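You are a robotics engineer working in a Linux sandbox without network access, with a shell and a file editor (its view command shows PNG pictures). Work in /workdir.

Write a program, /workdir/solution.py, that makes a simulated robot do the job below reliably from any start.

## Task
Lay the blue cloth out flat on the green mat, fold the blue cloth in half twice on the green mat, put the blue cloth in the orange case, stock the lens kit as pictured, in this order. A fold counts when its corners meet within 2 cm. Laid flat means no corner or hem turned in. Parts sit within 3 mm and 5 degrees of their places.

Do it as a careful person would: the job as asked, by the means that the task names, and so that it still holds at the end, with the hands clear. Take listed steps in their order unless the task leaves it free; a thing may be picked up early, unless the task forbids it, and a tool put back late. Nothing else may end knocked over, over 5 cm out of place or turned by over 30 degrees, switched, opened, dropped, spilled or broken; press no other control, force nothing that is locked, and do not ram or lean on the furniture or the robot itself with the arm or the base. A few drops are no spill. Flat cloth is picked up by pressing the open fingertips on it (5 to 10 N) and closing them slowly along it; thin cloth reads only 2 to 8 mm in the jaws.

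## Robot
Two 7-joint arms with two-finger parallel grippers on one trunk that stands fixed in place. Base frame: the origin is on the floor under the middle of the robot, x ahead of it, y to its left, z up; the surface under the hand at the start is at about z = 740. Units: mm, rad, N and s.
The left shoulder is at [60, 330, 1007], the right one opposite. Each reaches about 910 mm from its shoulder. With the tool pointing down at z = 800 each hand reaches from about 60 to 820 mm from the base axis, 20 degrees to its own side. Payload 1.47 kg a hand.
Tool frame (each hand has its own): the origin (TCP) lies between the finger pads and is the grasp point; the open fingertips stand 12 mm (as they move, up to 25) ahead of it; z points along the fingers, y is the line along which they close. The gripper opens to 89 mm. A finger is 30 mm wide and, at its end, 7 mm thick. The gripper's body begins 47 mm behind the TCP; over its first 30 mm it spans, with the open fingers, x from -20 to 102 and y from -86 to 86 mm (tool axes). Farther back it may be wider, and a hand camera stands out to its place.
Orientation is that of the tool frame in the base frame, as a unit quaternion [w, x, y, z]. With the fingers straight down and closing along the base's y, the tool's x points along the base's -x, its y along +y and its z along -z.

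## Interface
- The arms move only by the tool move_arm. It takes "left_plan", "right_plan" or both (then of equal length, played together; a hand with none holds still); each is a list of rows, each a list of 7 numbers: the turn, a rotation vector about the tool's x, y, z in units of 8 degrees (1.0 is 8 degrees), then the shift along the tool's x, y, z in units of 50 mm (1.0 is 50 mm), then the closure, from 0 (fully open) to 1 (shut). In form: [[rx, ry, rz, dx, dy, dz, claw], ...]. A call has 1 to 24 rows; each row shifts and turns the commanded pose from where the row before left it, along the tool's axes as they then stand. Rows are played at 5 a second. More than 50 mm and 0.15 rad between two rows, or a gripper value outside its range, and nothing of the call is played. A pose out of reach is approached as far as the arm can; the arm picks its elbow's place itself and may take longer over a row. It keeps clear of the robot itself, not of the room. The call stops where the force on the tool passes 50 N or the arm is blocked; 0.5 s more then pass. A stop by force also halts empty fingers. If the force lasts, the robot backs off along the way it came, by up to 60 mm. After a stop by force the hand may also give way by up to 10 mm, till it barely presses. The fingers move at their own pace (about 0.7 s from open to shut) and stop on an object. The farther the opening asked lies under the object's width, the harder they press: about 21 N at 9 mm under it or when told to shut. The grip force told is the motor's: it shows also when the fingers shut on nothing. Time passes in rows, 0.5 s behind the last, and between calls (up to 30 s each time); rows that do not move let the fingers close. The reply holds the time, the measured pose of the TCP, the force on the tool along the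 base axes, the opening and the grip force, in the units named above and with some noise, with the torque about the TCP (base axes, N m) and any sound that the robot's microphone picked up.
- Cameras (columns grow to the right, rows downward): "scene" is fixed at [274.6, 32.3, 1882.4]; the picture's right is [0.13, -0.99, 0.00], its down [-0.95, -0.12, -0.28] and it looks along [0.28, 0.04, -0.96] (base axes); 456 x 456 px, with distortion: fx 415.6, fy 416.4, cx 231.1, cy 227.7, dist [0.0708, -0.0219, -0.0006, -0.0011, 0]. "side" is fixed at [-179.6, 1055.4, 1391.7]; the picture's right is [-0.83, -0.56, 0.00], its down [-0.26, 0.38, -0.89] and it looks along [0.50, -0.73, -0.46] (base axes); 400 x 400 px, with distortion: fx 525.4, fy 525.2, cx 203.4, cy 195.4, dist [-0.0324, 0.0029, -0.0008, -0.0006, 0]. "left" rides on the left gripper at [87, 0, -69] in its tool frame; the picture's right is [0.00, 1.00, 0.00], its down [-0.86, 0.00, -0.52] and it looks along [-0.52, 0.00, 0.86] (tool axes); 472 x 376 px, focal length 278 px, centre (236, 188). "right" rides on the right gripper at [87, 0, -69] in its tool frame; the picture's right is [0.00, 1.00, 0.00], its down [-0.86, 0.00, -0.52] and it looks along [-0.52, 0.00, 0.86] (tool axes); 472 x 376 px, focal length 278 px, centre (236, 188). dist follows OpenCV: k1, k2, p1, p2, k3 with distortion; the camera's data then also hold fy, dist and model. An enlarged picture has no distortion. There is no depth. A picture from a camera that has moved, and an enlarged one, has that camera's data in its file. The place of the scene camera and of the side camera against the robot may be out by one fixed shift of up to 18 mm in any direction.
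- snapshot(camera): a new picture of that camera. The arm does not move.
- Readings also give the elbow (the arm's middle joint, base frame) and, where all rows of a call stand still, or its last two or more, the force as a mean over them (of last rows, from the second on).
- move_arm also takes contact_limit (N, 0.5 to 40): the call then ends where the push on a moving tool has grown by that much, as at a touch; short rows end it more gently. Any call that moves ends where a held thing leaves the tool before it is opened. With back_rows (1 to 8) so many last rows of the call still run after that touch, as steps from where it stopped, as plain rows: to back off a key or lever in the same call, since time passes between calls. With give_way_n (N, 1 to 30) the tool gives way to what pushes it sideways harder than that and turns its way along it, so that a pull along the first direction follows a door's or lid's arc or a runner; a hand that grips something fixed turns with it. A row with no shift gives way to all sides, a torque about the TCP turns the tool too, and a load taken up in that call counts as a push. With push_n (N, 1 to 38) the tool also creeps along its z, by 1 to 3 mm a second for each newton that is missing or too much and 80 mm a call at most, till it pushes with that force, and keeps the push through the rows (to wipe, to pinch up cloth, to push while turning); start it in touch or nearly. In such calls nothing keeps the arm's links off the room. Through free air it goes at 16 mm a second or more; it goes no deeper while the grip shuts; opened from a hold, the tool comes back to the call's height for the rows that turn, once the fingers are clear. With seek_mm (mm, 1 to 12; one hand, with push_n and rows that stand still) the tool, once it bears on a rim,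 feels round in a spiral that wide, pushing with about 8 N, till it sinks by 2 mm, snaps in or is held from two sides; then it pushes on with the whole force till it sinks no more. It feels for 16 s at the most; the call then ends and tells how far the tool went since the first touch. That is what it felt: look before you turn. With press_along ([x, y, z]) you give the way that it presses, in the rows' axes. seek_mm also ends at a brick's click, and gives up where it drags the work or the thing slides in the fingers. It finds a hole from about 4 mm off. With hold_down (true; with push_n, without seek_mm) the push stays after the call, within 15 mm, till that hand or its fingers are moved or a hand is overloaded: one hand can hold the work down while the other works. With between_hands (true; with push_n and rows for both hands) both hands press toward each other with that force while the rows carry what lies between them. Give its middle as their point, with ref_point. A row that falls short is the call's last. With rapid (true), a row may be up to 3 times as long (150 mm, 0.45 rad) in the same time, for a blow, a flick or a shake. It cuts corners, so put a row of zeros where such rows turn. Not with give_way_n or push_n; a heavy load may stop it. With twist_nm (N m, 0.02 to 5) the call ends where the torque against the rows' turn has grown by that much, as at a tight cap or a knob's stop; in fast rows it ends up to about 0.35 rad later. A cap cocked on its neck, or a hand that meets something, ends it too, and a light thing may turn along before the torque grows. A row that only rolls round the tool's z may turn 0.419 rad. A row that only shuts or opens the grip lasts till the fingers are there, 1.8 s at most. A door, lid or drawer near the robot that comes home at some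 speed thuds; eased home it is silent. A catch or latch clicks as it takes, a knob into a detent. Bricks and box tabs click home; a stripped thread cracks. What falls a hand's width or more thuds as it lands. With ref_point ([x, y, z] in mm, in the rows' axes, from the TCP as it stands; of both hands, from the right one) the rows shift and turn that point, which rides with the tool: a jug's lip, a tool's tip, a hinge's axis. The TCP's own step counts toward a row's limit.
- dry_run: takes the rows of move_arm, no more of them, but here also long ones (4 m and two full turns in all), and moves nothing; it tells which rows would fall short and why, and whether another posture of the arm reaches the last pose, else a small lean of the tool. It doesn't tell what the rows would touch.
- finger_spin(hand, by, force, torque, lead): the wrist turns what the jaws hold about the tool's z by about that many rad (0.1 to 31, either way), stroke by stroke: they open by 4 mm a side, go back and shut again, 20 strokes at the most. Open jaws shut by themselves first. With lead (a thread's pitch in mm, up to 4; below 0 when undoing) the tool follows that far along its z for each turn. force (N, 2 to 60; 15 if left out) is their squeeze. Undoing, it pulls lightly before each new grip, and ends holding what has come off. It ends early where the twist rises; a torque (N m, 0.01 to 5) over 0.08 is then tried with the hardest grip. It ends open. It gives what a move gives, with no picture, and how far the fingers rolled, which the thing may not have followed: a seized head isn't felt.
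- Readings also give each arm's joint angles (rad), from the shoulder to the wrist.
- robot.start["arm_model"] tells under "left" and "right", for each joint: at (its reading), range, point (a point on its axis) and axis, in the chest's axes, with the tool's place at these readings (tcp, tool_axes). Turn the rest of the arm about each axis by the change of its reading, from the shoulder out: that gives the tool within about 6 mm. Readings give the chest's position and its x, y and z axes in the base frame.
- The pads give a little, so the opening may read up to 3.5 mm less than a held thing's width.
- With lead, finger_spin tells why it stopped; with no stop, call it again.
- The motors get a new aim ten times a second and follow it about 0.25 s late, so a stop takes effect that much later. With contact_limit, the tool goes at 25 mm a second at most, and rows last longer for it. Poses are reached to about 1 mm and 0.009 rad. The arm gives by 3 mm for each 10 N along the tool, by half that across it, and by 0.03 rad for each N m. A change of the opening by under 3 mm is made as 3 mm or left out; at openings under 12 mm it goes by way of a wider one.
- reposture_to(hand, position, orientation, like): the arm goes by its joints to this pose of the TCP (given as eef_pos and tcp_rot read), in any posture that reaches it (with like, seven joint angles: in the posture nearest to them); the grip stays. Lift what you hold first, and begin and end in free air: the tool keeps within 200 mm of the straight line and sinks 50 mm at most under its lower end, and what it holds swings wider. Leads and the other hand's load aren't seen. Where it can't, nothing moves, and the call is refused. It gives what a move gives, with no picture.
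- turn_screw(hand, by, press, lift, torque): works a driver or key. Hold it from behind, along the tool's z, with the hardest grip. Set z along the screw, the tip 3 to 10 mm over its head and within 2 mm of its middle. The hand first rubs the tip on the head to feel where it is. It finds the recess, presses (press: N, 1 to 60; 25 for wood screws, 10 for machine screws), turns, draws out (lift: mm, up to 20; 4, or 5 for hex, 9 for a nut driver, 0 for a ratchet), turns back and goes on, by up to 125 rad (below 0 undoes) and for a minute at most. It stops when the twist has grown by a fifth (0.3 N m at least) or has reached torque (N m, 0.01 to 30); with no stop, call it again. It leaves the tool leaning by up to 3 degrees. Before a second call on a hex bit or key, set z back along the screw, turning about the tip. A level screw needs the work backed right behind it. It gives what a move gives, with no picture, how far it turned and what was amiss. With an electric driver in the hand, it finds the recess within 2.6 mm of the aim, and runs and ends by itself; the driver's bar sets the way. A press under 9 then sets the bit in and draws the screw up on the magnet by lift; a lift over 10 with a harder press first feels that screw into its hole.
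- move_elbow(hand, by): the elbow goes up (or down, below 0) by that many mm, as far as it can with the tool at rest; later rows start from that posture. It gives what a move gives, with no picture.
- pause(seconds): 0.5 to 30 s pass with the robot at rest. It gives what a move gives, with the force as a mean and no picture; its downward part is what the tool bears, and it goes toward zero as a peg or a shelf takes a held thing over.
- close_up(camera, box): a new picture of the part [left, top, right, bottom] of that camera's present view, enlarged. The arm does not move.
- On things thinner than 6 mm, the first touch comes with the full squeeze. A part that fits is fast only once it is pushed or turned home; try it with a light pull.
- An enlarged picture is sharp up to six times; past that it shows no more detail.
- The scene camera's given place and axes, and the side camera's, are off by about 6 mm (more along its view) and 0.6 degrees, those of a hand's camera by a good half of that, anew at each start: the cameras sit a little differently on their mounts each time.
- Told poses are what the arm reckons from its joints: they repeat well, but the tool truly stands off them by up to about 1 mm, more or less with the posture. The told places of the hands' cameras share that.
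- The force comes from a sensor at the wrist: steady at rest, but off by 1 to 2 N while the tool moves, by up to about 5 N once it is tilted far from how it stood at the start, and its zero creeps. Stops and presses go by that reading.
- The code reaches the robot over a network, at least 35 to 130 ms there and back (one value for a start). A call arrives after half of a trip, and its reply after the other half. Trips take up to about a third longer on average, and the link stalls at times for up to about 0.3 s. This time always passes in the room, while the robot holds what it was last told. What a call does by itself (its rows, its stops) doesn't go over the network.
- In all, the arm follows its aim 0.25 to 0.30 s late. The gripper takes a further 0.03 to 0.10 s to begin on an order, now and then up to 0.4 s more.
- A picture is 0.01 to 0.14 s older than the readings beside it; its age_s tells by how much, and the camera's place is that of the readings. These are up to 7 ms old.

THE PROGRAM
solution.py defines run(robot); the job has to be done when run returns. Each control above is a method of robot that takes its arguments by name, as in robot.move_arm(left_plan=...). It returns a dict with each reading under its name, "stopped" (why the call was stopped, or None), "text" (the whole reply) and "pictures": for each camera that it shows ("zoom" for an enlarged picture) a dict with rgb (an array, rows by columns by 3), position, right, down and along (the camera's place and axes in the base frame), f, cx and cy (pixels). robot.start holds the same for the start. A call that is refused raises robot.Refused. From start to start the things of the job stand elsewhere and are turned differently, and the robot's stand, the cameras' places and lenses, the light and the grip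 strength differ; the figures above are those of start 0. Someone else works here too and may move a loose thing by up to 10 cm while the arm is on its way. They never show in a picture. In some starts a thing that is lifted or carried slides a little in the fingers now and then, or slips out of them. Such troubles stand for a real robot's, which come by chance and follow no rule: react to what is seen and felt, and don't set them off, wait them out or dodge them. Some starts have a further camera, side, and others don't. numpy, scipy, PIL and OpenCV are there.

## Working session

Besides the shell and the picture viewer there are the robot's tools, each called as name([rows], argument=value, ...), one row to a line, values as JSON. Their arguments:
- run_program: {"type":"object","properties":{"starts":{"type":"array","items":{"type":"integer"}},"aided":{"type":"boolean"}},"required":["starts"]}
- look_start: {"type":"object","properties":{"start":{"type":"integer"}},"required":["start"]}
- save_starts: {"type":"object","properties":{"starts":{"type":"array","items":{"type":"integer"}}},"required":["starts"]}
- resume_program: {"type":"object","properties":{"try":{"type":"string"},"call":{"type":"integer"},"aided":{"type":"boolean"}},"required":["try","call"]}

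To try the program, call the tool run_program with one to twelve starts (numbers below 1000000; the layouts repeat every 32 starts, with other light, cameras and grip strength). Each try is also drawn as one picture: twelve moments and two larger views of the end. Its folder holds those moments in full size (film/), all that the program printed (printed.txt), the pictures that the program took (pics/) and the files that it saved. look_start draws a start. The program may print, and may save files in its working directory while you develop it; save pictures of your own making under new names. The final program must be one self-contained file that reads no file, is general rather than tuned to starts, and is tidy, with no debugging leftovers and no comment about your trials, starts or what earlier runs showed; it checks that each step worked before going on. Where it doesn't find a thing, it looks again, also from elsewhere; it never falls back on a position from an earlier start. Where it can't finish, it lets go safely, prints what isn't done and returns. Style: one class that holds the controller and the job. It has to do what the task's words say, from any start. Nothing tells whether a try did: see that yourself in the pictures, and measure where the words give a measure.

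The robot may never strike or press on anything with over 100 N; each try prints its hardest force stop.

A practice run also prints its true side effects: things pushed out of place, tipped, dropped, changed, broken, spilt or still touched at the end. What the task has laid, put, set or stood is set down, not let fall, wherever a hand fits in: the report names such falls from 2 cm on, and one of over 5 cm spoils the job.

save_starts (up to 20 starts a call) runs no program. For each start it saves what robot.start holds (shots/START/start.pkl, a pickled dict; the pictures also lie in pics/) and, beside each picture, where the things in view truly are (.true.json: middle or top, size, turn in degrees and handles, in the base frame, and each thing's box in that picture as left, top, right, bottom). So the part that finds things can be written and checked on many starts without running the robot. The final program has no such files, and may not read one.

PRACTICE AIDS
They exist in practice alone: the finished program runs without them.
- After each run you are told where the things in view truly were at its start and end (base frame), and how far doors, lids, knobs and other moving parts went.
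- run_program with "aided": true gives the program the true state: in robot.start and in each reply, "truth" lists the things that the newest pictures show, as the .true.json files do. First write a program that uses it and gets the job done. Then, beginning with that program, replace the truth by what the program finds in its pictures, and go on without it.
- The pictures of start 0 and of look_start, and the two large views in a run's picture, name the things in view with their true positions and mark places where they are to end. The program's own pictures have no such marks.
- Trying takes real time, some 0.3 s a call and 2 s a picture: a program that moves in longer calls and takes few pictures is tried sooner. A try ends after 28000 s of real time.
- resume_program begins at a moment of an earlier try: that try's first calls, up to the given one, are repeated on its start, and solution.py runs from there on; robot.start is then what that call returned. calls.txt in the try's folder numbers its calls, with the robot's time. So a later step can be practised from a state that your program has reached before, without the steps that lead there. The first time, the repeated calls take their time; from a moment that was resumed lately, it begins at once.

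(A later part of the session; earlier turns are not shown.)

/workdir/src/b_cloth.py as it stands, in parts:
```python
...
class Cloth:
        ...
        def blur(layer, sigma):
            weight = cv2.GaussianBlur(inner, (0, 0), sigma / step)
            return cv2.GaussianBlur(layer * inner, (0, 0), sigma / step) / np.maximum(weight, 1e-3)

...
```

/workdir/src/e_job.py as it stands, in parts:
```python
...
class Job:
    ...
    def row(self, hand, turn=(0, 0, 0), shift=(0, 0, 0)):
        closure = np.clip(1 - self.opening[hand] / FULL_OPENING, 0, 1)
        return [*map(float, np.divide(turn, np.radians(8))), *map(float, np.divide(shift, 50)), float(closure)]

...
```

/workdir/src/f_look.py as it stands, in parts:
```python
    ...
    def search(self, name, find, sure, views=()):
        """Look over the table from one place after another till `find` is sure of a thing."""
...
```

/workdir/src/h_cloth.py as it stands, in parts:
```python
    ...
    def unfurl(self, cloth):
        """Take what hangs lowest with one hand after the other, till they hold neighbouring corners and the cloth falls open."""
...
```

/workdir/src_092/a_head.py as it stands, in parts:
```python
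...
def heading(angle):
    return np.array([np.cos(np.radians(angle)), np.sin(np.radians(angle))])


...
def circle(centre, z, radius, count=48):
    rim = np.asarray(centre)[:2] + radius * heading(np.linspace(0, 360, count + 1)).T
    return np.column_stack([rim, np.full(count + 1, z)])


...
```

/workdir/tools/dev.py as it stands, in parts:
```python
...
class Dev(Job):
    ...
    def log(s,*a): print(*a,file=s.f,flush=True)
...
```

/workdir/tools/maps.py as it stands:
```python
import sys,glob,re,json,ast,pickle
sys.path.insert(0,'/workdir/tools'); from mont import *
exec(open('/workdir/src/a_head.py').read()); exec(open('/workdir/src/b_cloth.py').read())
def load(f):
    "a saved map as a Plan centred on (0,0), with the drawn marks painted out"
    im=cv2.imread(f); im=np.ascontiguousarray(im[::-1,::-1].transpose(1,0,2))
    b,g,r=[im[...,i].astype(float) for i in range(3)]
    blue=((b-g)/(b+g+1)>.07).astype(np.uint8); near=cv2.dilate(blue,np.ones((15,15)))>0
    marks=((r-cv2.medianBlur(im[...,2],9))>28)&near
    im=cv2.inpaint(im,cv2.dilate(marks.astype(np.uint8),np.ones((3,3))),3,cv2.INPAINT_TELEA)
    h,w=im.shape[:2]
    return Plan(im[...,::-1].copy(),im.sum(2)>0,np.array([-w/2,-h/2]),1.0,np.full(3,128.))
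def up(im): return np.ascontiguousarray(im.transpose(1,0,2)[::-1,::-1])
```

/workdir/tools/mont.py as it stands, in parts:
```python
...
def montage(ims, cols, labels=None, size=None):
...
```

run_program(starts=[15,17,19,20,21,22,23,25,26,28], aided=true)

```text
start 15: the program ran to its end; ended at 1030 s after 379 calls; force stops 0; side effects: none; picture: runs/093_start15/film.png
truly, at the start (base frame, mm): blue cloth middle [653.0, 268.0, 764.0], its own corners [[610.0, 354.0, 746.0], [611.0, 267.0, 740.0], [665.0, 166.0, 741.0], [713.0, 317.0, 741.0]], 22% lying open; green mat top [675.0, 105.0, 740.0], turned 90.0 degrees; orange case top [660.0, -157.0, 744.0], turned 95.0 degrees; lens kit case middle [663.0, -195.0, 754.0], turned -85.0 degrees; lens fluid bottle middle [464.0, -44.0, 778.0], turned 152.0 degrees; swab tube middle [590.0, 180.0, 781.0], turned -68.0 degrees; tissue pot middle [449.0, -120.0, 763.0], turned 147.0 degrees; pen torch middle [511.0, -17.0, 772.0], turned -177.0 degrees; pocket microscope middle [553.0, 131.0, 764.0], turned 158.0 degrees
truly, at the end (base frame, mm): blue cloth middle [674.0, 207.0, 751.0], its own corners [[706.0, 267.0, 741.0], [655.0, 44.0, 741.0], [646.0, 260.0, 741.0], [601.0, 358.0, 752.0]], 32% lying open; green mat top [675.0, 105.0, 740.0], turned 90.0 degrees; orange case top [660.0, -157.0, 744.0], turned 95.0 degrees; lens kit case middle [663.0, -195.0, 754.0], turned -85.0 degrees; lens fluid bottle middle [509.0, -329.0, 778.0], turned 117.0 degrees; swab tube middle [419.0, -210.0, 781.0], turned -94.0 degrees; tissue pot middle [410.0, -139.0, 763.0], turned 168.0 degrees; pen torch middle [489.0, -229.0, 772.0], turned 161.0 degrees; pocket microscope middle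 [449.0, -289.0, 764.0], turned 121.0 degrees; leaflet middle [895.0, -142.0, 873.0], turned -89.0 degrees
e e m m m m m 22 D d2 l261/2 A s252/2/2 a26 A s221/11/2 a49 A s208/2/2 a34 A s219/2/2 35 D d1 l250/9 A s266/9/2 a30 A s197/2/2 a34 A s319/3/2 a27 A s193/2/2 48 D d1 l284/2 A s268/2/2 a37 A s214/2/2 a35 A s248/2/2 a22 A s231/2/2 32 D d1 l292/9 A s278/9/3 a25 A s235/2/4 e 27 D d1 l301/2 A s301/2/2 a41 A s191/2/2 a29 A s205/3/2 a25 A s250/2/2 TimeoutError() 3300s

start 17: the program ran to its end; ended at 933 s after 405 calls; force stops 0; side effects: none; picture: runs/093_start17/film.png
truly, at the start (base frame, mm): blue cloth middle [697.0, 307.0, 760.0], its own corners [[662.0, 397.0, 744.0], [650.0, 317.0, 741.0], [675.0, 204.0, 741.0], [769.0, 321.0, 741.0]], 23% lying open; green mat top [675.0, 105.0, 740.0], turned 90.0 degrees; orange case top [656.0, -212.0, 744.0], turned -78.0 degrees; lens kit case middle [647.0, -175.0, 754.0], turned 102.0 degrees; lens fluid bottle middle [479.0, -114.0, 778.0], turned -83.0 degrees; swab tube middle [482.0, -46.0, 781.0], turned -85.0 degrees; tissue pot middle [376.0, 76.0, 763.0], turned -4.0 degrees; pen torch middle [469.0, -182.0, 772.0], turned -113.0 degrees; pocket microscope middle [411.0, -105.0, 764.0], turned -176.0 degrees
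truly, at the end (base frame, mm): blue cloth middle [613.0, 209.0, 745.0], its own corners [[595.0, 400.0, 741.0], [594.0, 267.0, 743.0], [679.0, 16.0, 746.0], [453.0, 160.0, 741.0]], 61% lying open; green mat top [675.0, 105.0, 740.0], turned 90.0 degrees; orange case top [656.0, -212.0, 744.0], turned -78.0 degrees; lens kit case middle [647.0, -174.0, 754.0], turned 102.0 degrees; lens fluid bottle middle [508.0, -338.0, 778.0], turned -112.0 degrees; swab tube middle [407.0, -219.0, 781.0], turned -21.0 degrees; tissue pot middle [439.0, -299.0, 763.0], turned -51.0 degrees; pen torch middle [388.0, -348.0, 772.0], turned -136.0 degrees; pocket microscope middle [388.0, -157.0, 764.0], turned -141.0 degrees; leaflet middle [889.0, -100.0, 873.0], turned -90.0 degrees
e e m m m m m 23 D d2 l355/2 A s386/2/2 a44 A s215/8/2 a59 65 T 78 g 96 x 100 F e [14] G c23 e [[14]] C [[11]] d0 [44] D d0 l213/2 30 D d5 l221/3 27 D d4 l232/3 A s217/3/3 a16 A s200/4/3 a17 A s199/3/3 a18 A s188/5/3 27 D d1 l283/2 A s280/2/2 a58 TimeoutError() 2491s

start 19: the program ran to its end; ended at 1057 s after 373 calls; force stops 0; side effects: none; picture: runs/093_start19/film.png
truly, at the start (base frame, mm): blue cloth middle [717.0, 255.0, 762.0], its own corners [[688.0, 358.0, 743.0], [669.0, 279.0, 741.0], [681.0, 133.0, 741.0], [782.0, 262.0, 741.0]], 23% lying open; green mat top [725.0, 105.0, 740.0], turned 90.0 degrees; orange case top [623.0, -103.0, 744.0], turned 85.0 degrees; lens kit case middle [620.0, -141.0, 754.0], turned -95.0 degrees; lens fluid bottle middle [458.0, -169.0, 778.0], turned 43.0 degrees; swab tube middle [595.0, 173.0, 781.0], turned 38.0 degrees; tissue pot middle [460.0, -313.0, 763.0], turned -25.0 degrees; pen torch middle [540.0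, 156.0, 772.0], turned 111.0 degrees; pocket microscope middle [520.0, -330.0, 764.0], turned -117.0 degrees
truly, at the end (base frame, mm): blue cloth middle [717.0, 248.0, 750.0], its own corners [[735.0, 54.0, 752.0], [645.0, 230.0, 741.0], [707.0, 419.0, 757.0], [665.0, 244.0, 748.0]], 23% lying open; green mat top [725.0, 105.0, 740.0], turned 90.0 degrees; orange case top [623.0, -103.0, 744.0], turned 85.0 degrees; lens kit case middle [620.0, -141.0, 754.0], turned -95.0 degrees; lens fluid bottle middle [458.0, -169.0, 778.0], turned 43.0 degrees; swab tube middle [448.0, -236.0, 781.0], turned 95.0 degrees; tissue pot middle [460.0, -313.0, 763.0], turned -25.0 degrees; pen torch middle [589.0, -337.0, 772.0], turned 65.0 degrees; pocket microscope middle [520.0, -330.0, 764.0], turned -117.0 degrees; leaflet middle [871.0, -151.0, 873.0], turned -91.0 degrees; burnt lens middle [785.0, 740.0, 755.0], turned 90.0 degrees; lens coaster middle [785.0, 740.0, 743.0], turned -90.0 degrees
e e m ! m m 23 D d0 l345/2 A s297/2/3 a42 A s207/2/3 a30 A s199/3/3 a29 A s223/3/3 26 D d2 l255/2 A s242/2/2 a38 A s188/3/2 a29 A s351/2/2 a42 A s205/2/2 28 D d3 l324/3 A s289/3/3 a35 A s184/3/3 a28 A s222/3/3 a26 A s203/6/3 22 D d3 l281/3 A s245/3/3 a26 A s186/3/3 a22 A s179/3/3 a22 A s191/4/3 24 D d2 l332/2 A s312/2/3 a38 A s185/3/3 a30 A s246/3/3 a20 A s274/3/3 TimeoutError() 3488s

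start 20: the program ran to its end; ended at 867 s after 400 calls; force stops 0; side effects: none; picture: runs/093_start20/film.png
truly, at the start (base frame, mm): blue cloth middle [656.0, 285.0, 761.0], its own corners [[631.0, 374.0, 743.0], [607.0, 278.0, 741.0], [615.0, 165.0, 741.0], [748.0, 311.0, 740.0]], 24% lying open; green mat top [675.0, 155.0, 740.0], turned 90.0 degrees; orange case top [610.0, -70.0, 744.0], turned 78.0 degrees; lens kit case middle [601.0, -108.0, 754.0], turned -102.0 degrees; lens fluid bottle middle [411.0, -100.0, 778.0], turned 58.0 degrees; swab tube middle [615.0, 140.0, 781.0], turned -153.0 degrees; tissue pot middle [431.0, -221.0, 763.0], turned 43.0 degrees; pen torch middle [427.0, -290.0, 772.0], turned -109.0 degrees; pocket microscope middle [413.0, -20.0, 764.0], turned -89.0 degrees; leaflet middle [871.0, -56.0, 873.0], turned -85.0 degrees
truly, at the end (base frame, mm): blue cloth middle [610.0, -78.0, 748.0], its own corners [[559.0, 2.0, 746.0], [564.0, 5.0, 745.0], [549.0, -1.0, 745.0], [550.0, 2.0, 745.0]], 25% lying open; green mat top [675.0, 155.0, 740.0], turned 90.0 degrees; orange case top [610.0, -70.0, 744.0], turned 78.0 degrees; lens kit case middle [601.0, -108.0, 754.0], turned -102.0 degrees; lens fluid bottle middle [652.0, -218.0, 782.0], turned 13.0 degrees; swab tube middle [613.0, -209.0, 785.0], turned 155.0 degrees; tissue pot middle [573.0, -201.0, 767.0], turned 4.0 degrees; pen torch middle [536.0, -194.0, 776.0], turned -128.0 degrees; pocket microscope middle [506.0, -186.0, 768.0], turned -142.0 degrees; guide frame middle [585.0, -570.0, 745.0], turned -94.0 degrees
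e e m m 24 D d4 l346/2 A s312/2/2 a32 A s206/2/2 a44 A s288/2/2 a32 A s214/2/2 33 D d1 l210/3 21 D d3 l282/6 A s265/6/3 a42 A s205/10/3 a69 75 T 80 g 95 g 94 x 97 u36 85 x 98 F [2] G c20 e [[13]] C [[16]] s s s s s ok5/5 gap16 t867 2099s

start 21: the program ran to its end; ended at 876 s after 405 calls; force stops 0; side effects: none; picture: runs/093_start21/film.png
truly, at the start (base frame, mm): blue cloth middle [667.0, 235.0, 761.0], its own corners [[597.0, 304.0, 744.0], [622.0, 211.0, 744.0], [670.0, 123.0, 741.0], [729.0, 278.0, 741.0]], 25% lying open; green mat top [725.0, 105.0, 740.0], turned 90.0 degrees; orange case top [663.0, -57.0, 744.0], turned 101.0 degrees; lens kit case middle [670.0, -95.0, 754.0], turned -79.0 degrees; lens fluid bottle middle [565.0, -297.0, 778.0], turned 175.0 degrees; swab tube middle [502.0, -181.0, 781.0], turned -57.0 degrees; tissue pot middle [576.0, 136.0, 763.0], turned 4.0 degrees; pen torch middle [492.0, -107.0, 772.0], turned 11.0 degrees; pocket microscope middle [463.0, -255.0, 764.0], turned 32.0 degrees
truly, at the end (base frame, mm): blue cloth middle [654.0, -71.0, 748.0], its own corners [[565.0, -29.0, 752.0], [572.0, -28.0, 753.0], [562.0, -37.0, 750.0], [566.0, -38.0, 753.0]], 25% lying open; green mat top [725.0, 105.0, 740.0], turned 90.0 degrees; orange case top [663.0, -57.0, 744.0], turned 101.0 degrees; lens kit case middle [670.0, -95.0, 754.0], turned -79.0 degrees; lens fluid bottle middle [760.0, -178.0, 782.0], turned 174.0 degrees; swab tube middle [721.0, -186.0, 785.0], turned -63.0 degrees; tissue pot middle [681.0, -193.0, 767.0], turned -25.0 degrees; pen torch middle [643.0, -201.0, 776.0], turned -4.0 degrees; pocket microscope middle [613.0, -205.0, 768.0], turned 34.0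 degrees
e e m m 25 D d2 l276/3 A s260/3/2 a36 A s220/2/2 a69 76 T 87 g 97 u57 83 x 88 u34 77 x 82 A s268/2/2 82 g 93 x 92 x 96 x 95 x 97 T e 88 g 100 F [9] G c24 e [[8]] C [[13]] s s s s s ok5/5 gap13 t875 1689s

start 22: the program ran to its end; ended at 684 s after 345 calls; force stops 0; side effects: none; picture: runs/093_start22/film.png
truly, at the start (base frame, mm): blue cloth middle [613.0, 204.0, 756.0], its own corners [[548.0, 278.0, 746.0], [565.0, 195.0, 741.0], [623.0, 95.0, 741.0], [650.0, 211.0, 741.0]], 23% lying open; green mat top [625.0, 5.0, 740.0], turned 90.0 degrees; orange case top [596.0, -283.0, 744.0], turned -85.0 degrees; lens kit case middle [593.0, -244.0, 754.0], turned 95.0 degrees; lens fluid bottle middle [427.0, 34.0, 778.0], turned 70.0 degrees; swab tube middle [399.0, -380.0, 781.0], turned -118.0 degrees; tissue pot middle [524.0, -44.0, 763.0], turned -121.0 degrees; pen torch middle [371.0, -183.0, 772.0], turned 126.0 degrees; pocket microscope middle [431.0, -32.0, 764.0], turned -64.0 degrees
truly, at the end (base frame, mm): blue cloth middle [589.0, -287.0, 748.0], its own corners [[513.0, -218.0, 745.0], [504.0, -227.0, 748.0], [517.0, -233.0, 745.0], [507.0, -241.0, 747.0]], 27% lying open; green mat top [625.0, 5.0, 740.0], turned 90.0 degrees; orange case top [596.0, -283.0, 744.0], turned -85.0 degrees; lens kit case middle [593.0, -244.0, 754.0], turned 95.0 degrees; lens fluid bottle middle [511.0, -153.0, 782.0], turned 31.0 degrees; swab tube middle [550.0, -150.0, 785.0], turned -105.0 degrees; tissue pot middle [592.0, -145.0, 767.0], turned -158.0 degrees; pen torch middle [631.0, -142.0, 776.0], turned 105.0 degrees; pocket microscope middle [662.0, -140.0, 768.0], turned -97.0 degrees
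e e m m m m 23 D d1 l352/2 A s342/2/2 a47 A s203/2/2 a44 A s292/2/2 a30 A s228/2/2 52 T 79 g 95 x 99 F [10] G c30 e [[16]] C [[23]] s s s s s ok5/5 gap23 t683 1605s

start 23: the program ran to its end; ended at 945 s after 368 calls; force stops 0; side effects: none; picture: runs/093_start23/film.png
truly, at the start (base frame, mm): blue cloth middle [633.0, 264.0, 758.0], its own corners [[570.0, 338.0, 742.0], [585.0, 240.0, 747.0], [616.0, 145.0, 741.0], [661.0, 306.0, 741.0]], 24% lying open; green mat top [675.0, 55.0, 740.0], turned 90.0 degrees; orange case top [648.0, -140.0, 744.0], turned 91.0 degrees; lens kit case middle [649.0, -179.0, 754.0], turned -89.0 degrees; lens fluid bottle middle [403.0, -188.0, 778.0], turned 75.0 degrees; swab tube middle [527.0, -363.0, 781.0], turned 84.0 degrees; tissue pot middle [532.0, 115.0, 763.0], turned -99.0 degrees; pen torch middle [612.0, -1.0, 772.0], turned -12.0 degrees; pocket microscope middle [464.0, -70.0, 764.0], turned 45.0 degrees
truly, at the end (base frame, mm): blue cloth middle [663.0, 166.0, 754.0], its own corners [[706.0, 3.0, 741.0], [712.0, 267.0, 751.0], [683.0, 56.0, 758.0], [707.0, 235.0, 750.0]], 22% lying open; green mat top [675.0, 55.0, 740.0], turned 90.0 degrees; orange case top [648.0, -140.0, 744.0], turned 91.0 degrees; lens kit case middle [649.0, -179.0, 754.0], turned -89.0 degrees; lens fluid bottle middle [403.0, -188.0, 778.0], turned 75.0 degrees; swab tube middle [527.0, -363.0, 781.0], turned 84.0 degrees; tissue pot middle [439.0, -286.0, 763.0], turned -122.0 degrees; pen torch middle [406.0, -380.0, 772.0], turned -107.0 degrees; pocket microscope middle [478.0, -216.0, 764.0], turned 26.0 degrees; leaflet middle [886.0, -159.0, 873.0], turned -91.0 degrees
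e e m ! m m m ! m 24 D d3 l389/2 A s367/2/2 a43 A s202/3/2 a30 A s278/2/2 a21 A s214/2/2 21 D d3 l287/2 A s304/2/2 a33 A s223/2/2 a35 A s237/2/2 a30 A s319/2/2 33 D d4 l307/3 A s281/3/3 a31 A s199/3/3 a23 A s286/2/3 a23 A s190/3/3 30 D d4 l199/2 [31] D d2 l240/3 A s196/3/2 a17 A s213/7/2 a18 A s195/4/2 a17 A s184/4/2 TimeoutError() 3075s

start 25: the program ran to its end; ended at 904 s after 349 calls; force stops 0; side effects: none; picture: runs/093_start25/film.png
truly, at the start (base frame, mm): blue cloth middle [700.0, 262.0, 760.0], its own corners [[638.0, 349.0, 742.0], [654.0, 249.0, 741.0], [714.0, 115.0, 755.0], [777.0, 320.0, 741.0]], 31% lying open; green mat top [675.0, 55.0, 740.0], turned 90.0 degrees; orange case top [619.0, -172.0, 744.0], turned 91.0 degrees; lens kit case middle [619.0, -210.0, 754.0], turned -89.0 degrees; lens fluid bottle middle [438.0, -189.0, 778.0], turned 67.0 degrees; swab tube middle [395.0, -22.0, 781.0], turned -73.0 degrees; tissue pot middle [636.0, -7.0, 763.0], turned -164.0 degrees; pen torch middle [477.0, 24.0, 772.0], turned 137.0 degrees; pocket microscope middle [554.0, -19.0, 764.0], turned 86.0 degrees
truly, at the end (base frame, mm): blue cloth middle [563.0, 154.0, 744.0], its own corners [[436.0, 317.0, 741.0], [665.0, 248.0, 758.0], [714.0, 11.0, 747.0], [427.0, 40.0, 757.0]], 81% lying open; green mat top [675.0, 55.0, 740.0], turned 90.0 degrees; orange case top [619.0, -172.0, 744.0], turned 91.0 degrees; lens kit case middle [619.0, -210.0, 754.0], turned -89.0 degrees; lens fluid bottle middle [438.0, -189.0, 778.0], turned 67.0 degrees; swab tube middle [417.0, -277.0, 781.0], turned -108.0 degrees; tissue pot middle [399.0, -138.0, 763.0], turned 126.0 degrees; pen torch middle [429.0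, -357.0, 772.0], turned 92.0 degrees; pocket microscope middle [480.0, -388.0, 764.0], turned 26.0 degrees; leaflet middle [842.0, -167.0, 873.0], turned -92.0 degrees
e e m m m m 31 D d1 l320/2 A s327/2/2 a38 A s215/10/2 a69 73 T ! 28 D d2 l286/2 A s288/2/3 a30 A s188/2/3 a20 A s192/3/3 a18 A s241/4/3 23 D d4 l263/5 A s249/5/2 a20 A s183/5/2 a20 A s303/3/2 a21 A s217/3/2 26 D d1 l233/2 A s211/2/2 a61 65 T 69 69 A s212/2/2 81 g 93 g 94 u43 TimeoutError() 2719s

start 26: the program ran to its end; ended at 917 s after 408 calls; force stops 0; side effects: none; picture: runs/093_start26/film.png
truly, at the start (base frame, mm): blue cloth middle [760.0, 227.0, 758.0], its own corners [[734.0, 329.0, 743.0], [701.0, 238.0, 743.0], [716.0, 111.0, 741.0], [795.0, 220.0, 741.0]], 25% lying open; green mat top [725.0, 55.0, 740.0], turned 90.0 degrees; orange case top [708.0, -302.0, 744.0], turned -85.0 degrees; lens kit case middle [705.0, -263.0, 754.0], turned 95.0 degrees; lens fluid bottle middle [542.0, -297.0, 778.0], turned -56.0 degrees; swab tube middle [522.0, -94.0, 781.0], turned -157.0 degrees; tissue pot middle [595.0, -9.0, 763.0], turned 50.0 degrees; pen torch middle [665.0, -72.0, 772.0], turned 13.0 degrees; pocket microscope middle [510.0, -235.0, 764.0], turned 150.0 degrees
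truly, at the end (base frame, mm): blue cloth middle [555.0, 175.0, 742.0], its own corners [[413.0, 30.0, 741.0], [671.0, 50.0, 756.0], [699.0, 317.0, 741.0], [407.0, 324.0, 741.0]], 95% lying open; green mat top [725.0, 55.0, 740.0], turned 90.0 degrees; orange case top [708.0, -302.0, 744.0], turned -85.0 degrees; lens kit case middle [705.0, -263.0, 754.0], turned 95.0 degrees; lens fluid bottle middle [520.0, -334.0, 778.0], turned 17.0 degrees; swab tube middle [461.0, -291.0, 781.0], turned 174.0 degrees; tissue pot middle [470.0, -370.0, 763.0], turned 14.0 degrees; pen torch middle [550.0, -382.0, 772.0], turned -16.0 degrees; pocket microscope middle [451.0, -220.0, 764.0], turned -175.0 degrees
e e m m m m ! m m 25 D d2 l282/2 A s275/2/3 a60 65 T 83 g 97 x 96 u40 84 x 97 x 100 u35 87 x 100 A s280/10/2 85 g 95 g 95 x 95 x 96 x 96 x 95 T e 85 g 99 u45 86 x 96 u43 82 x 95 u44 84 x 96 u39 84 x 96 A s273/11/2 84 g TimeoutError() 1640s

start 28: the program ran to its end; ended at 915 s after 339 calls; force stops 0; side effects: none; picture: runs/093_start28/film.png
truly, at the start (base frame, mm): blue cloth middle [668.0, 263.0, 759.0], its own corners [[644.0, 357.0, 744.0], [619.0, 271.0, 741.0], [624.0, 161.0, 741.0], [740.0, 272.0, 743.0]], 24% lying open; green mat top [725.0, 55.0, 740.0], turned 90.0 degrees; orange case top [713.0, -42.0, 744.0], turned 91.0 degrees; lens kit case middle [714.0, -80.0, 754.0], turned -89.0 degrees; lens fluid bottle middle [602.0, 108.0, 778.0], turned -160.0 degrees; swab tube middle [564.0, -150.0, 781.0], turned -90.0 degrees; tissue pot middle [446.0, -151.0, 763.0], turned -82.0 degrees; pen torch middle [518.0, -207.0, 772.0], turned 63.0 degrees; pocket microscope middle [475.0, -344.0, 764.0], turned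 133.0 degrees
truly, at the end (base frame, mm): blue cloth middle [500.0, 135.0, 742.0], its own corners [[408.0, 0.0, 743.0], [468.0, 290.0, 741.0], [471.0, 296.0, 741.0], [401.0, 21.0, 731.0]], 51% lying open; green mat top [725.0, 55.0, 740.0], turned 90.0 degrees; orange case top [713.0, -42.0, 744.0], turned 91.0 degrees; lens kit case middle [714.0, -80.0, 754.0], turned -89.0 degrees; lens fluid bottle middle [599.0, -338.0, 778.0], turned 161.0 degrees; swab tube middle [564.0, -150.0, 781.0], turned -90.0 degrees; tissue pot middle [446.0, -151.0, 763.0], turned -82.0 degrees; pen torch middle [518.0, -207.0, 772.0], turned 63.0 degrees; pocket microscope middle [475.0, -344.0, 764.0], turned 133.0 degrees; leaflet middle [938.0, -166.0, 873.0], turned -93.0 degrees
e e m 24 D d2 l249/2 A s276/2/2 a41 A s240/3/2 a28 A s265/2/2 a35 A s292/2/2 32 D d0 l334/2 A s318/2/2 a38 A s227/2/2 a61 64 T 86 g 98 x 97 x 95 x 99 x 97 F 50 D d0 l326/2 A s311/2/2 a36 A s214/2/2 a60 64 T 83 g 98 u41 85 x 98 g 98 F TimeoutError() 2113s
```

```bash
cd /workdir; cat > tools/t_unf.py <<'E'
exec(open('/workdir/tools/maps.py').read())
run=sys.argv[1]; starts=sys.argv[2].split(','); per=int(sys.argv[3]); skip=int(sys.argv[4]) if len(sys.argv)>4 else 0
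ims=[];L=[]
for s in starts:
    d=glob.glob('runs/%s_start%s'%(run,s))[0]; lines=open(d+'/log.txt').read().split('\n'); k=0; row=[]
    m=re.search(r'work Frame',open(d+'/log.txt').read())
    for f in sorted(glob.glob(d+'/v*unfurl.jpg')):
        n=int(f.split('/')[-1].split('_')[1]); im=cv2.imread(f); i=[j for j,l in enumerate(lines) if l.startswith('%d '%n)][0]
        H=im.shape[0]; C=re.search(r'(\[\[.*\]\])',lines[i])
        # origin from the drawn work square is unknown: use the hand's pinch and the true corners
        row.append((im,'%s:%d'%(s,n),lines[i:i+6]))
    for im,l,ls in row[skip:skip+per]: ims.append(im[:int(im.shape[0]*.85)]); L.append(l)
    for k in range(per-len(row[skip:skip+per])): ims.append(np.zeros((9,9,3),np.uint8)); L.append('')
cv2.imwrite('view/a.png',montage(ims,per,L,(1960//per,int(1960//per*.85))))
E
python3 tools/t_unf.py 093 15,19,23,25,20,22,28 8
```

```text
(no output)
```

View /workdir/view/a.png

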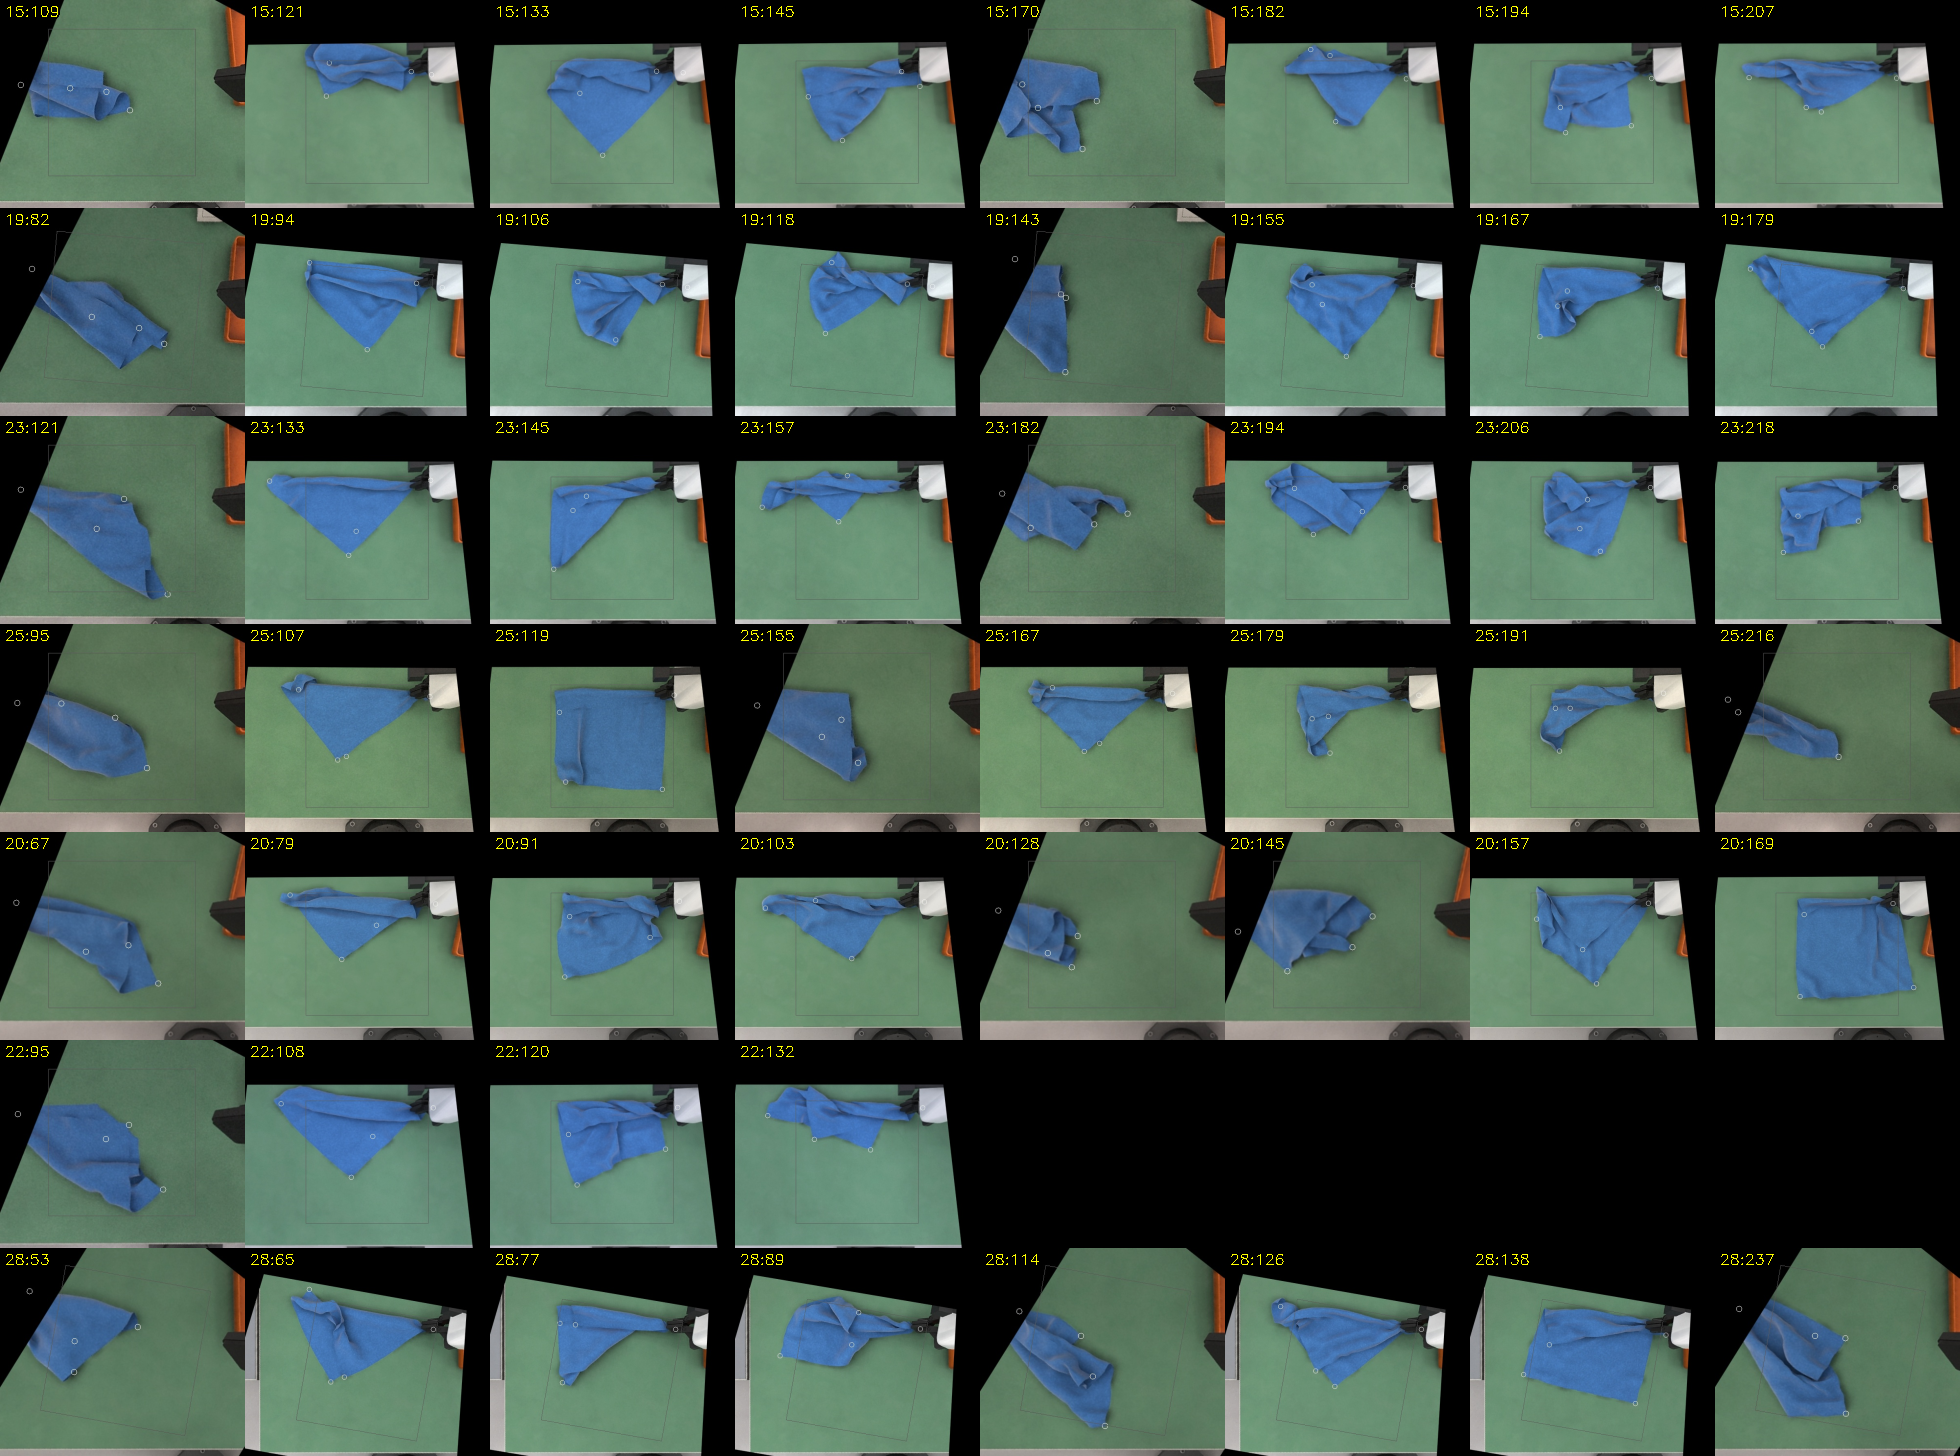

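```bash
cd /workdir; sed -n '/## draw_out/,$p' runs/093_start28/log.txt | head -60 | cut -c1-200
```

```text
## draw_out
## note doubt 2.0
43 t92 move<touch_down<pinch L[737, 270, 60, 107, 0, 0] F[0, 0, 0] w50.1 q[0.2, 0.9, -0.2, 0.1, 1.9] 
44 t95 feel<touch_down<pinch L[736, 270, 0, 107, 0, 0] F[0, 0, 1] w50.1 q[0.2, 1.0, -0.2, 0.2, 1.9] stopped in row 8 (left hand): the force on the tool changed by as much as was asked; the commanded p
45 t105 pinch<take_anywhere<draw_out L[739, 270, 1, 107, 0, 0] F[-1, 1, 6] w7.5 q[0.2, 1.0, -0.2, 0.2, 1.9] 
46 t107 move<pinch<take_anywhere L[736, 270, 18, 107, 0, 0] F[0, 0, 0] w2.0 q[0.2, 1.0, -0.2, 0.2, 1.9] 
47 t109 move<take_anywhere<draw_out L[737, 271, 109, 107, 0, 0] F[0, 0, -1] w2.0 q[0.2, 0.9, -0.2, 0.1, 1.9] 
48 t113 move<draw_out<unfurl L[460, 127, 435, 50, 0, 0] F[0, 0, 0] w2.0 q[0.4, 0.0, 0.1, -0.0, 1.3] 
49 t119 move<draw_out<unfurl L[700, 484, 42, 50, -10, 0] F[0, 0, 0] w2.0 q[-0.2, 0.9, -0.1, 0.2, 0.5] 
50 t120 move<draw_out<unfurl L[710, 498, 25, 50, -10, 0] F[0, 0, -1] w2.0 q[-0.2, 1.0, -0.1, 0.2, 0.5] 
51 t124 move<look_from<unfurl R[491, 171, 226, 58, 39, 0] F[0, 0, 0] w88.8 q[0.4, 0.3, 0.4, 0.1, -0.2] 
53 snapshot [[628, 383, 741], [657, 254, 742], [565, 384, 742], [730, 475, 756]] 0.32 802.0
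## note length 249.1 2.0
54 t128 move<touch_down<pinch R[668, 267, 35, 56, 40, 0] F[0, 0, 0] w50.1 q[0.6, 1.3, 0.3, -0.1, -0.3] 
55 t131 feel<touch_down<pinch R[668, 266, 1, 56, 40, 0] F[0, 0, 1] w50.1 q[0.6, 1.4, 0.3, -0.1, -0.3] stopped in row 5 (right hand): the force on the tool changed by as much as was asked; the commande
56 t140 pinch<pinch_best<unfurl R[671, 272, 2, 56, 40, 0] F[-4, -2, 8] w1.6 q[0.7, 1.4, 0.3, -0.1, -0.3] 
57 t142 move<pinch<pinch_best R[671, 270, 17, 56, 42, -1] F[0, 1, 0] w1.6 q[0.6, 1.3, 0.3, -0.1, -0.3] 
## lay_away
58 t146 move<carry<hang L[382, 401, 300, 80, -8, 0] F[0, -1, -1] w2.0 q[-0.0, -0.5, -0.2, 0.0, 1.2] R[346, 201, 300, 80, 40, 0] F[-1, 1, -1] w1.6 q[-0.1, -0.0, 1.1, 0.6, -0.8] 
59 t150 feel<hang<lay_away L[396, 479, 300, 80, -8, 0] F[0, -2, -1] w2.0 q[-0.1, -0.3, -0.3, 0.0, 1.0] stopped in row 9 (left hand): the force on the tool changed by as much as was asked; the commande
## note span 276.7 2.0 1.6
60 t153 shake<lay_away<unfurl L[396, 478, 300, 80, -8, 0] F[0, -2, -1] w2.0 q[-0.1, -0.3, -0.3, 0.0, 1.0] R[346, 203, 300, 80, 40, 0] F[0, 3, -1] w1.6 q[-0.1, -0.0, 1.1, 0.6, -0.8] 
61 t158 move<carry<lay_away L[759, 410, 12, 80, 0, 0] F[-1, -4, 0] w2.0 q[-0.1, 1.1, -0.1, 0.1, 1.2] R[709, 140, 10, 80, 40, 0] F[0, 5, 0] w1.6 q[0.2, 1.3, 0.6, -0.0, -1.1] 
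62 t159 set_jaws<unfurl<open_cloth L[758, 413, 10, 80, 0, 0] F[0, 0, 0] w64.4 q[-0.1, 1.1, -0.1, 0.1, 1.2] 
63 t164 move<look_down<unfurl L[532, 333, 398, -10, 19, 0] F[0, 0, 0] w88.4 q[0.0, -0.2, -0.1, 0.1, -0.2] 
65 close_up [[580, 368, 745], [709, 117, 746], [592, 335, 750], [807, 421, 741]] 0.43 779.0
## note area 41.6
66 t170 move<touch_down<pinch L[637, 353, 35, 110, -12, 0] F[0, 0, 0] w49.7 q[-0.0, 0.5, -0.1, 0.3, 1.6] 
67 t173 feel<touch_down<pinch L[638, 352, 0, 110, -12, 0] F[0, 0, 1] w49.7 q[-0.0, 0.6, -0.1, 0.4, 1.6] stopped in row 5 (left hand): the force on the tool changed by as much as was asked; the command
68 t177 pinch<pinch_best<unfurl L[639, 351, 2, 110, -12, 0] F[-1, -1, 7] w2.9 q[-0.0, 0.6, -0.0, 0.4, 1.6] 
69 t178 move<pinch<pinch_best L[638, 351, 20, 110, -12, 0] F[0, 0, 0] w2.9 q[-0.0, 0.6, -0.1, 0.4, 1.6] 
## lay_away
70 t183 move<carry<hang L[380, 394, 300, 80, -8, 0] F[0, 0, 0] w2.9 q[-0.1, -0.5, -0.1, 0.1, 1.2] R[346, 202, 299, 80, 40, 0] F[-1, 1, -1] w1.6 q[-0.0, -0.0, 1.0, 0.5, -0.7] 
71 t186 feel<hang<lay_away L[389, 444, 300, 80, -8, 0] F[0, -2, 0] w2.9 q[-0.1, -0.4, -0.2, 0.0, 1.1] stopped in row 6 (left hand): the force on the tool changed by as much as was asked; the commanded
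## note span 240.8 2.9 1.6
72 t189 shake<lay_away<unfurl L[389, 443, 300, 80, -8, 0] F[-1, -2, -1] w2.9 q[-0.1, -0.4, -0.2, 0.0, 1.1] R[347, 203, 300, 80, 40, 0] F[0, 2, 0] w1.6 q[-0.0, -0.0, 1.0, 0.5, -0.7] 
73 t194 move<carry<lay_away L[754, 372, 13, 80, 0, 0] F[-1, -4, 4] w2.9 q[-0.0, 1.0, -0.0, 0.0, 1.3] R[709, 141, 11, 80, 40, 0] F[0, 4, 1] w1.6 q[0.2, 1.3, 0.6, 0.0, -1.1] 
74 t197 set_jaws<unfurl<open_cloth L[754, 372, 14, 80, 0, 0] F[0, 0, 0] w65.3 q[-0.0, 1.0, -0.0, 0.0, 1.3] 
75 t201 move<look_down<unfurl L[534, 334, 396, -10, 19, 0] F[-1, 0, 0] w88.8 q[-0.0, -0.2, 0.0, 0.1, -0.2] 
77 close_up [[724, 407, 748], [709, 123, 743], [720, 369, 750], [578, 401, 741]] 0.3 769.0
## note area 28.8
78 t208 move<touch_down<pinch L[675, 357, 35, 110, -12, 0] F[0, 0, 0] w50.1 q[-0.1, 0.7, 0.0, 0.3, 1.7] 
79 t210 feel<touch_down<pinch L[675, 356, 0, 110, -12, 0] F[0, 0, 0] w50.1 q[-0.1, 0.7, 0.0, 0.3, 1.6] stopped in row 5 (left hand): the force on the tool changed by as much as was asked; the commande
80 t214 pinch<pinch_best<unfurl L[678, 356, 2, 110, -12, -1] F[2, 1, 6] w2.0 q[-0.1, 0.7, 0.0, 0.3, 1.6] 
81 t215 move<pinch<pinch_best L[675, 355, 19, 110, -12, 0] F[0, 0, -1] w2.0 q[-0.1, 0.7, 0.0, 0.3, 1.6] 
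## lay_away
82 t219 move<carry<hang L[380, 389, 300, 80, -8, 0] F[0, 0, -1] w2.0 q[-0.2, -0.5, -0.1, 0.1, 1.2] R[347, 201, 299, 80, 40, 0] F[-1, 1, -1] w1.6 q[0.0, -0.0, 1.0, 0.5, -0.7] 
83 t224 feel<hang<lay_away L[394, 467, 300, 80, -8, 0] F[0, -2, -1] w2.0 q[-0.2, -0.4, -0.2, 0.1, 1.0] stopped in row 10 (left hand): the force on the tool changed by as much as was asked; the command
## note span 265.1 2.0 1.6
84 t226 shake<lay_away<unfurl L[394, 467, 300, 80, -8, 0] F[0, -2, 0] w2.0 q[-0.2, -0.4, -0.2, 0.1, 1.0] R[348, 202, 299, 80, 40, 0] F[0, 3, -1] w1.6 q[0.1, -0.0, 1.0, 0.5, -0.7] 
85 t232 move<carry<lay_away L[757, 397, 11, 80, 0, 0] F[-1, -3, 0] w2.0 q[-0.1, 1.1, -0.0, 0.0, 1.3] R[709, 140, 11, 80, 40, 0] F[0, 4, 1] w1.6 q[0.2, 1.3, 0.6, 0.1, -1.1] 
86 t233 set_jaws<unfurl<open_cloth L[756, 399, 10, 80, 0, 0] F[0, 0, 0] w64.7 q[-0.1, 1.1, -0.0, 0.0, 1.3] 
87 t237 move<look_down<unfurl L[535, 332, 399, -10, 19, 0] F[0, 0, 0] w88.8 q[-0.1, -0.2, 0.0, 0.1, -0.2] 
89 close_up [[750, 275, 741], [710, 124, 743], [671, 292, 763], [644, 468, 741]] 0.37 788.0
## note area 35.5
90 t244 move<touch_down<pinch L[677, 358, 36, 110, -12, 0] F[0, 0, 0] w50.1 q[-0.1, 0.7, 0.0, 0.2, 1.7] 
91 t246 feel<touch_down<pinch L[677, 359, -1, 110, -12, 0] F[-1, 0, 1] w50.1 q[-0.1, 0.7, 0.0, 0.3, 1.6] stopped in row 5 (left hand): the force on the tool changed by as much as was asked; the comman
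92 t250 pinch<pinch_best<unfurl L[678, 357, 1, 110, -12, 0] F[-2, -1, 7] w2.0 q[-0.1, 0.7, 0.0, 0.2, 1.6] 
93 t251 move<pinch<pinch_best L[676, 358, 20, 110, -12, 0] F[0, 0, 0] w2.0 q[-0.1, 0.7, 0.0, 0.2, 1.7] 
## lay_away
```

```bash
cd /workdir; cat > tools/t_regrip2.py <<'E'
exec(open('/workdir/tools/maps.py').read())
ims=[];L=[]
for d in sorted(sum([glob.glob('runs/%s_*'%r) for r in sys.argv[1].split(',')],[])):
    lines=open(d+'/log.txt').read().split('\n'); ev=[]
    for i,l in enumerate(lines):
        if l.startswith('## note area'):
            n=int(lines[i-1].split()[0]); C=np.array(ast.literal_eval(re.search(r'(\[\[.*\]\])',lines[i-1])[1])); ev.append((i,n,C,float(l.split()[3])))
    for (i,n,C,a),(i2,n2,C2,a2) in zip(ev,ev[1:]):
        seg=lines[i:i2]
        if any('draw_out' in l or 'LOOK' in l for l in seg): continue
        p=[l for l in seg if 'pinch<pinch_best' in l and 'feel' in l or 'feel<touch_down<pinch' in l][0]; P=np.array(ast.literal_eval(re.search(r'L(\[.*?\])',p)[1]))
        w=re.search(r'span (\S+) (\S+)',''.join(seg)).groups()
        first=sum('note area' in l for l in lines[max(k for k in range(i) if 'draw_out' in lines[k]):i])==0
        if not first or a<float(sys.argv[2]): continue
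        out=[]
        for nn,CC in ((n,C),(n2,C2)):
            im=cv2.imread(glob.glob(d+'/v*_%d_unfurl.jpg'%nn)[0]); out.append(im)
        im=out[0]; g=cv2.cvtColor(im,cv2.COLOR_BGR2GRAY).astype(np.float32); ring=np.zeros((15,15),np.float32); cv2.circle(ring,(7,7),6,1,1); ring-=ring.mean()
        r=cv2.filter2D(np.minimum(im[...,2].astype(np.float32)-cv2.medianBlur(im[...,2],7),90),-1,ring); best=None
        off=np.c_[-(C[:,1]-C[0,1]),-(C[:,0]-C[0,0])]; S=sum(np.roll(r,(-o[1],-o[0]),(0,1)) for o in off); v,u=np.unravel_index(np.argmax(cv2.blur(S,(2,2))),S.shape)
        px=lambda q:(int(u-(q[1]-C[0,1])),int(v-(q[0]-C[0,0])))
        for s in (-1,1):
            c=P[:2]+s*25*heading(P[3]+90); cv2.line(im,px(c-15*heading(P[3])),px(c+15*heading(P[3])),(0,255,255),2)
        for k,c in enumerate(C): cv2.putText(im,'%d:%d'%(k,c[2]-740),px(c),0,.55,(0,0,255),2)
        for o in out: ims.append(o[100:470,90:540])
        L+=[d[6:].replace('start','')+':%d'%n,'a%d s%s w%s'%(a2,*w)]
print(len(ims)//2); k=int(sys.argv[3]) if len(sys.argv)>3 else 0; cv2.imwrite('view/a.png',montage(ims[k:k+36],6,L[k:k+36],(330,270)))
E
python3 tools/t_regrip2.py 093 30
```

```text
20
```

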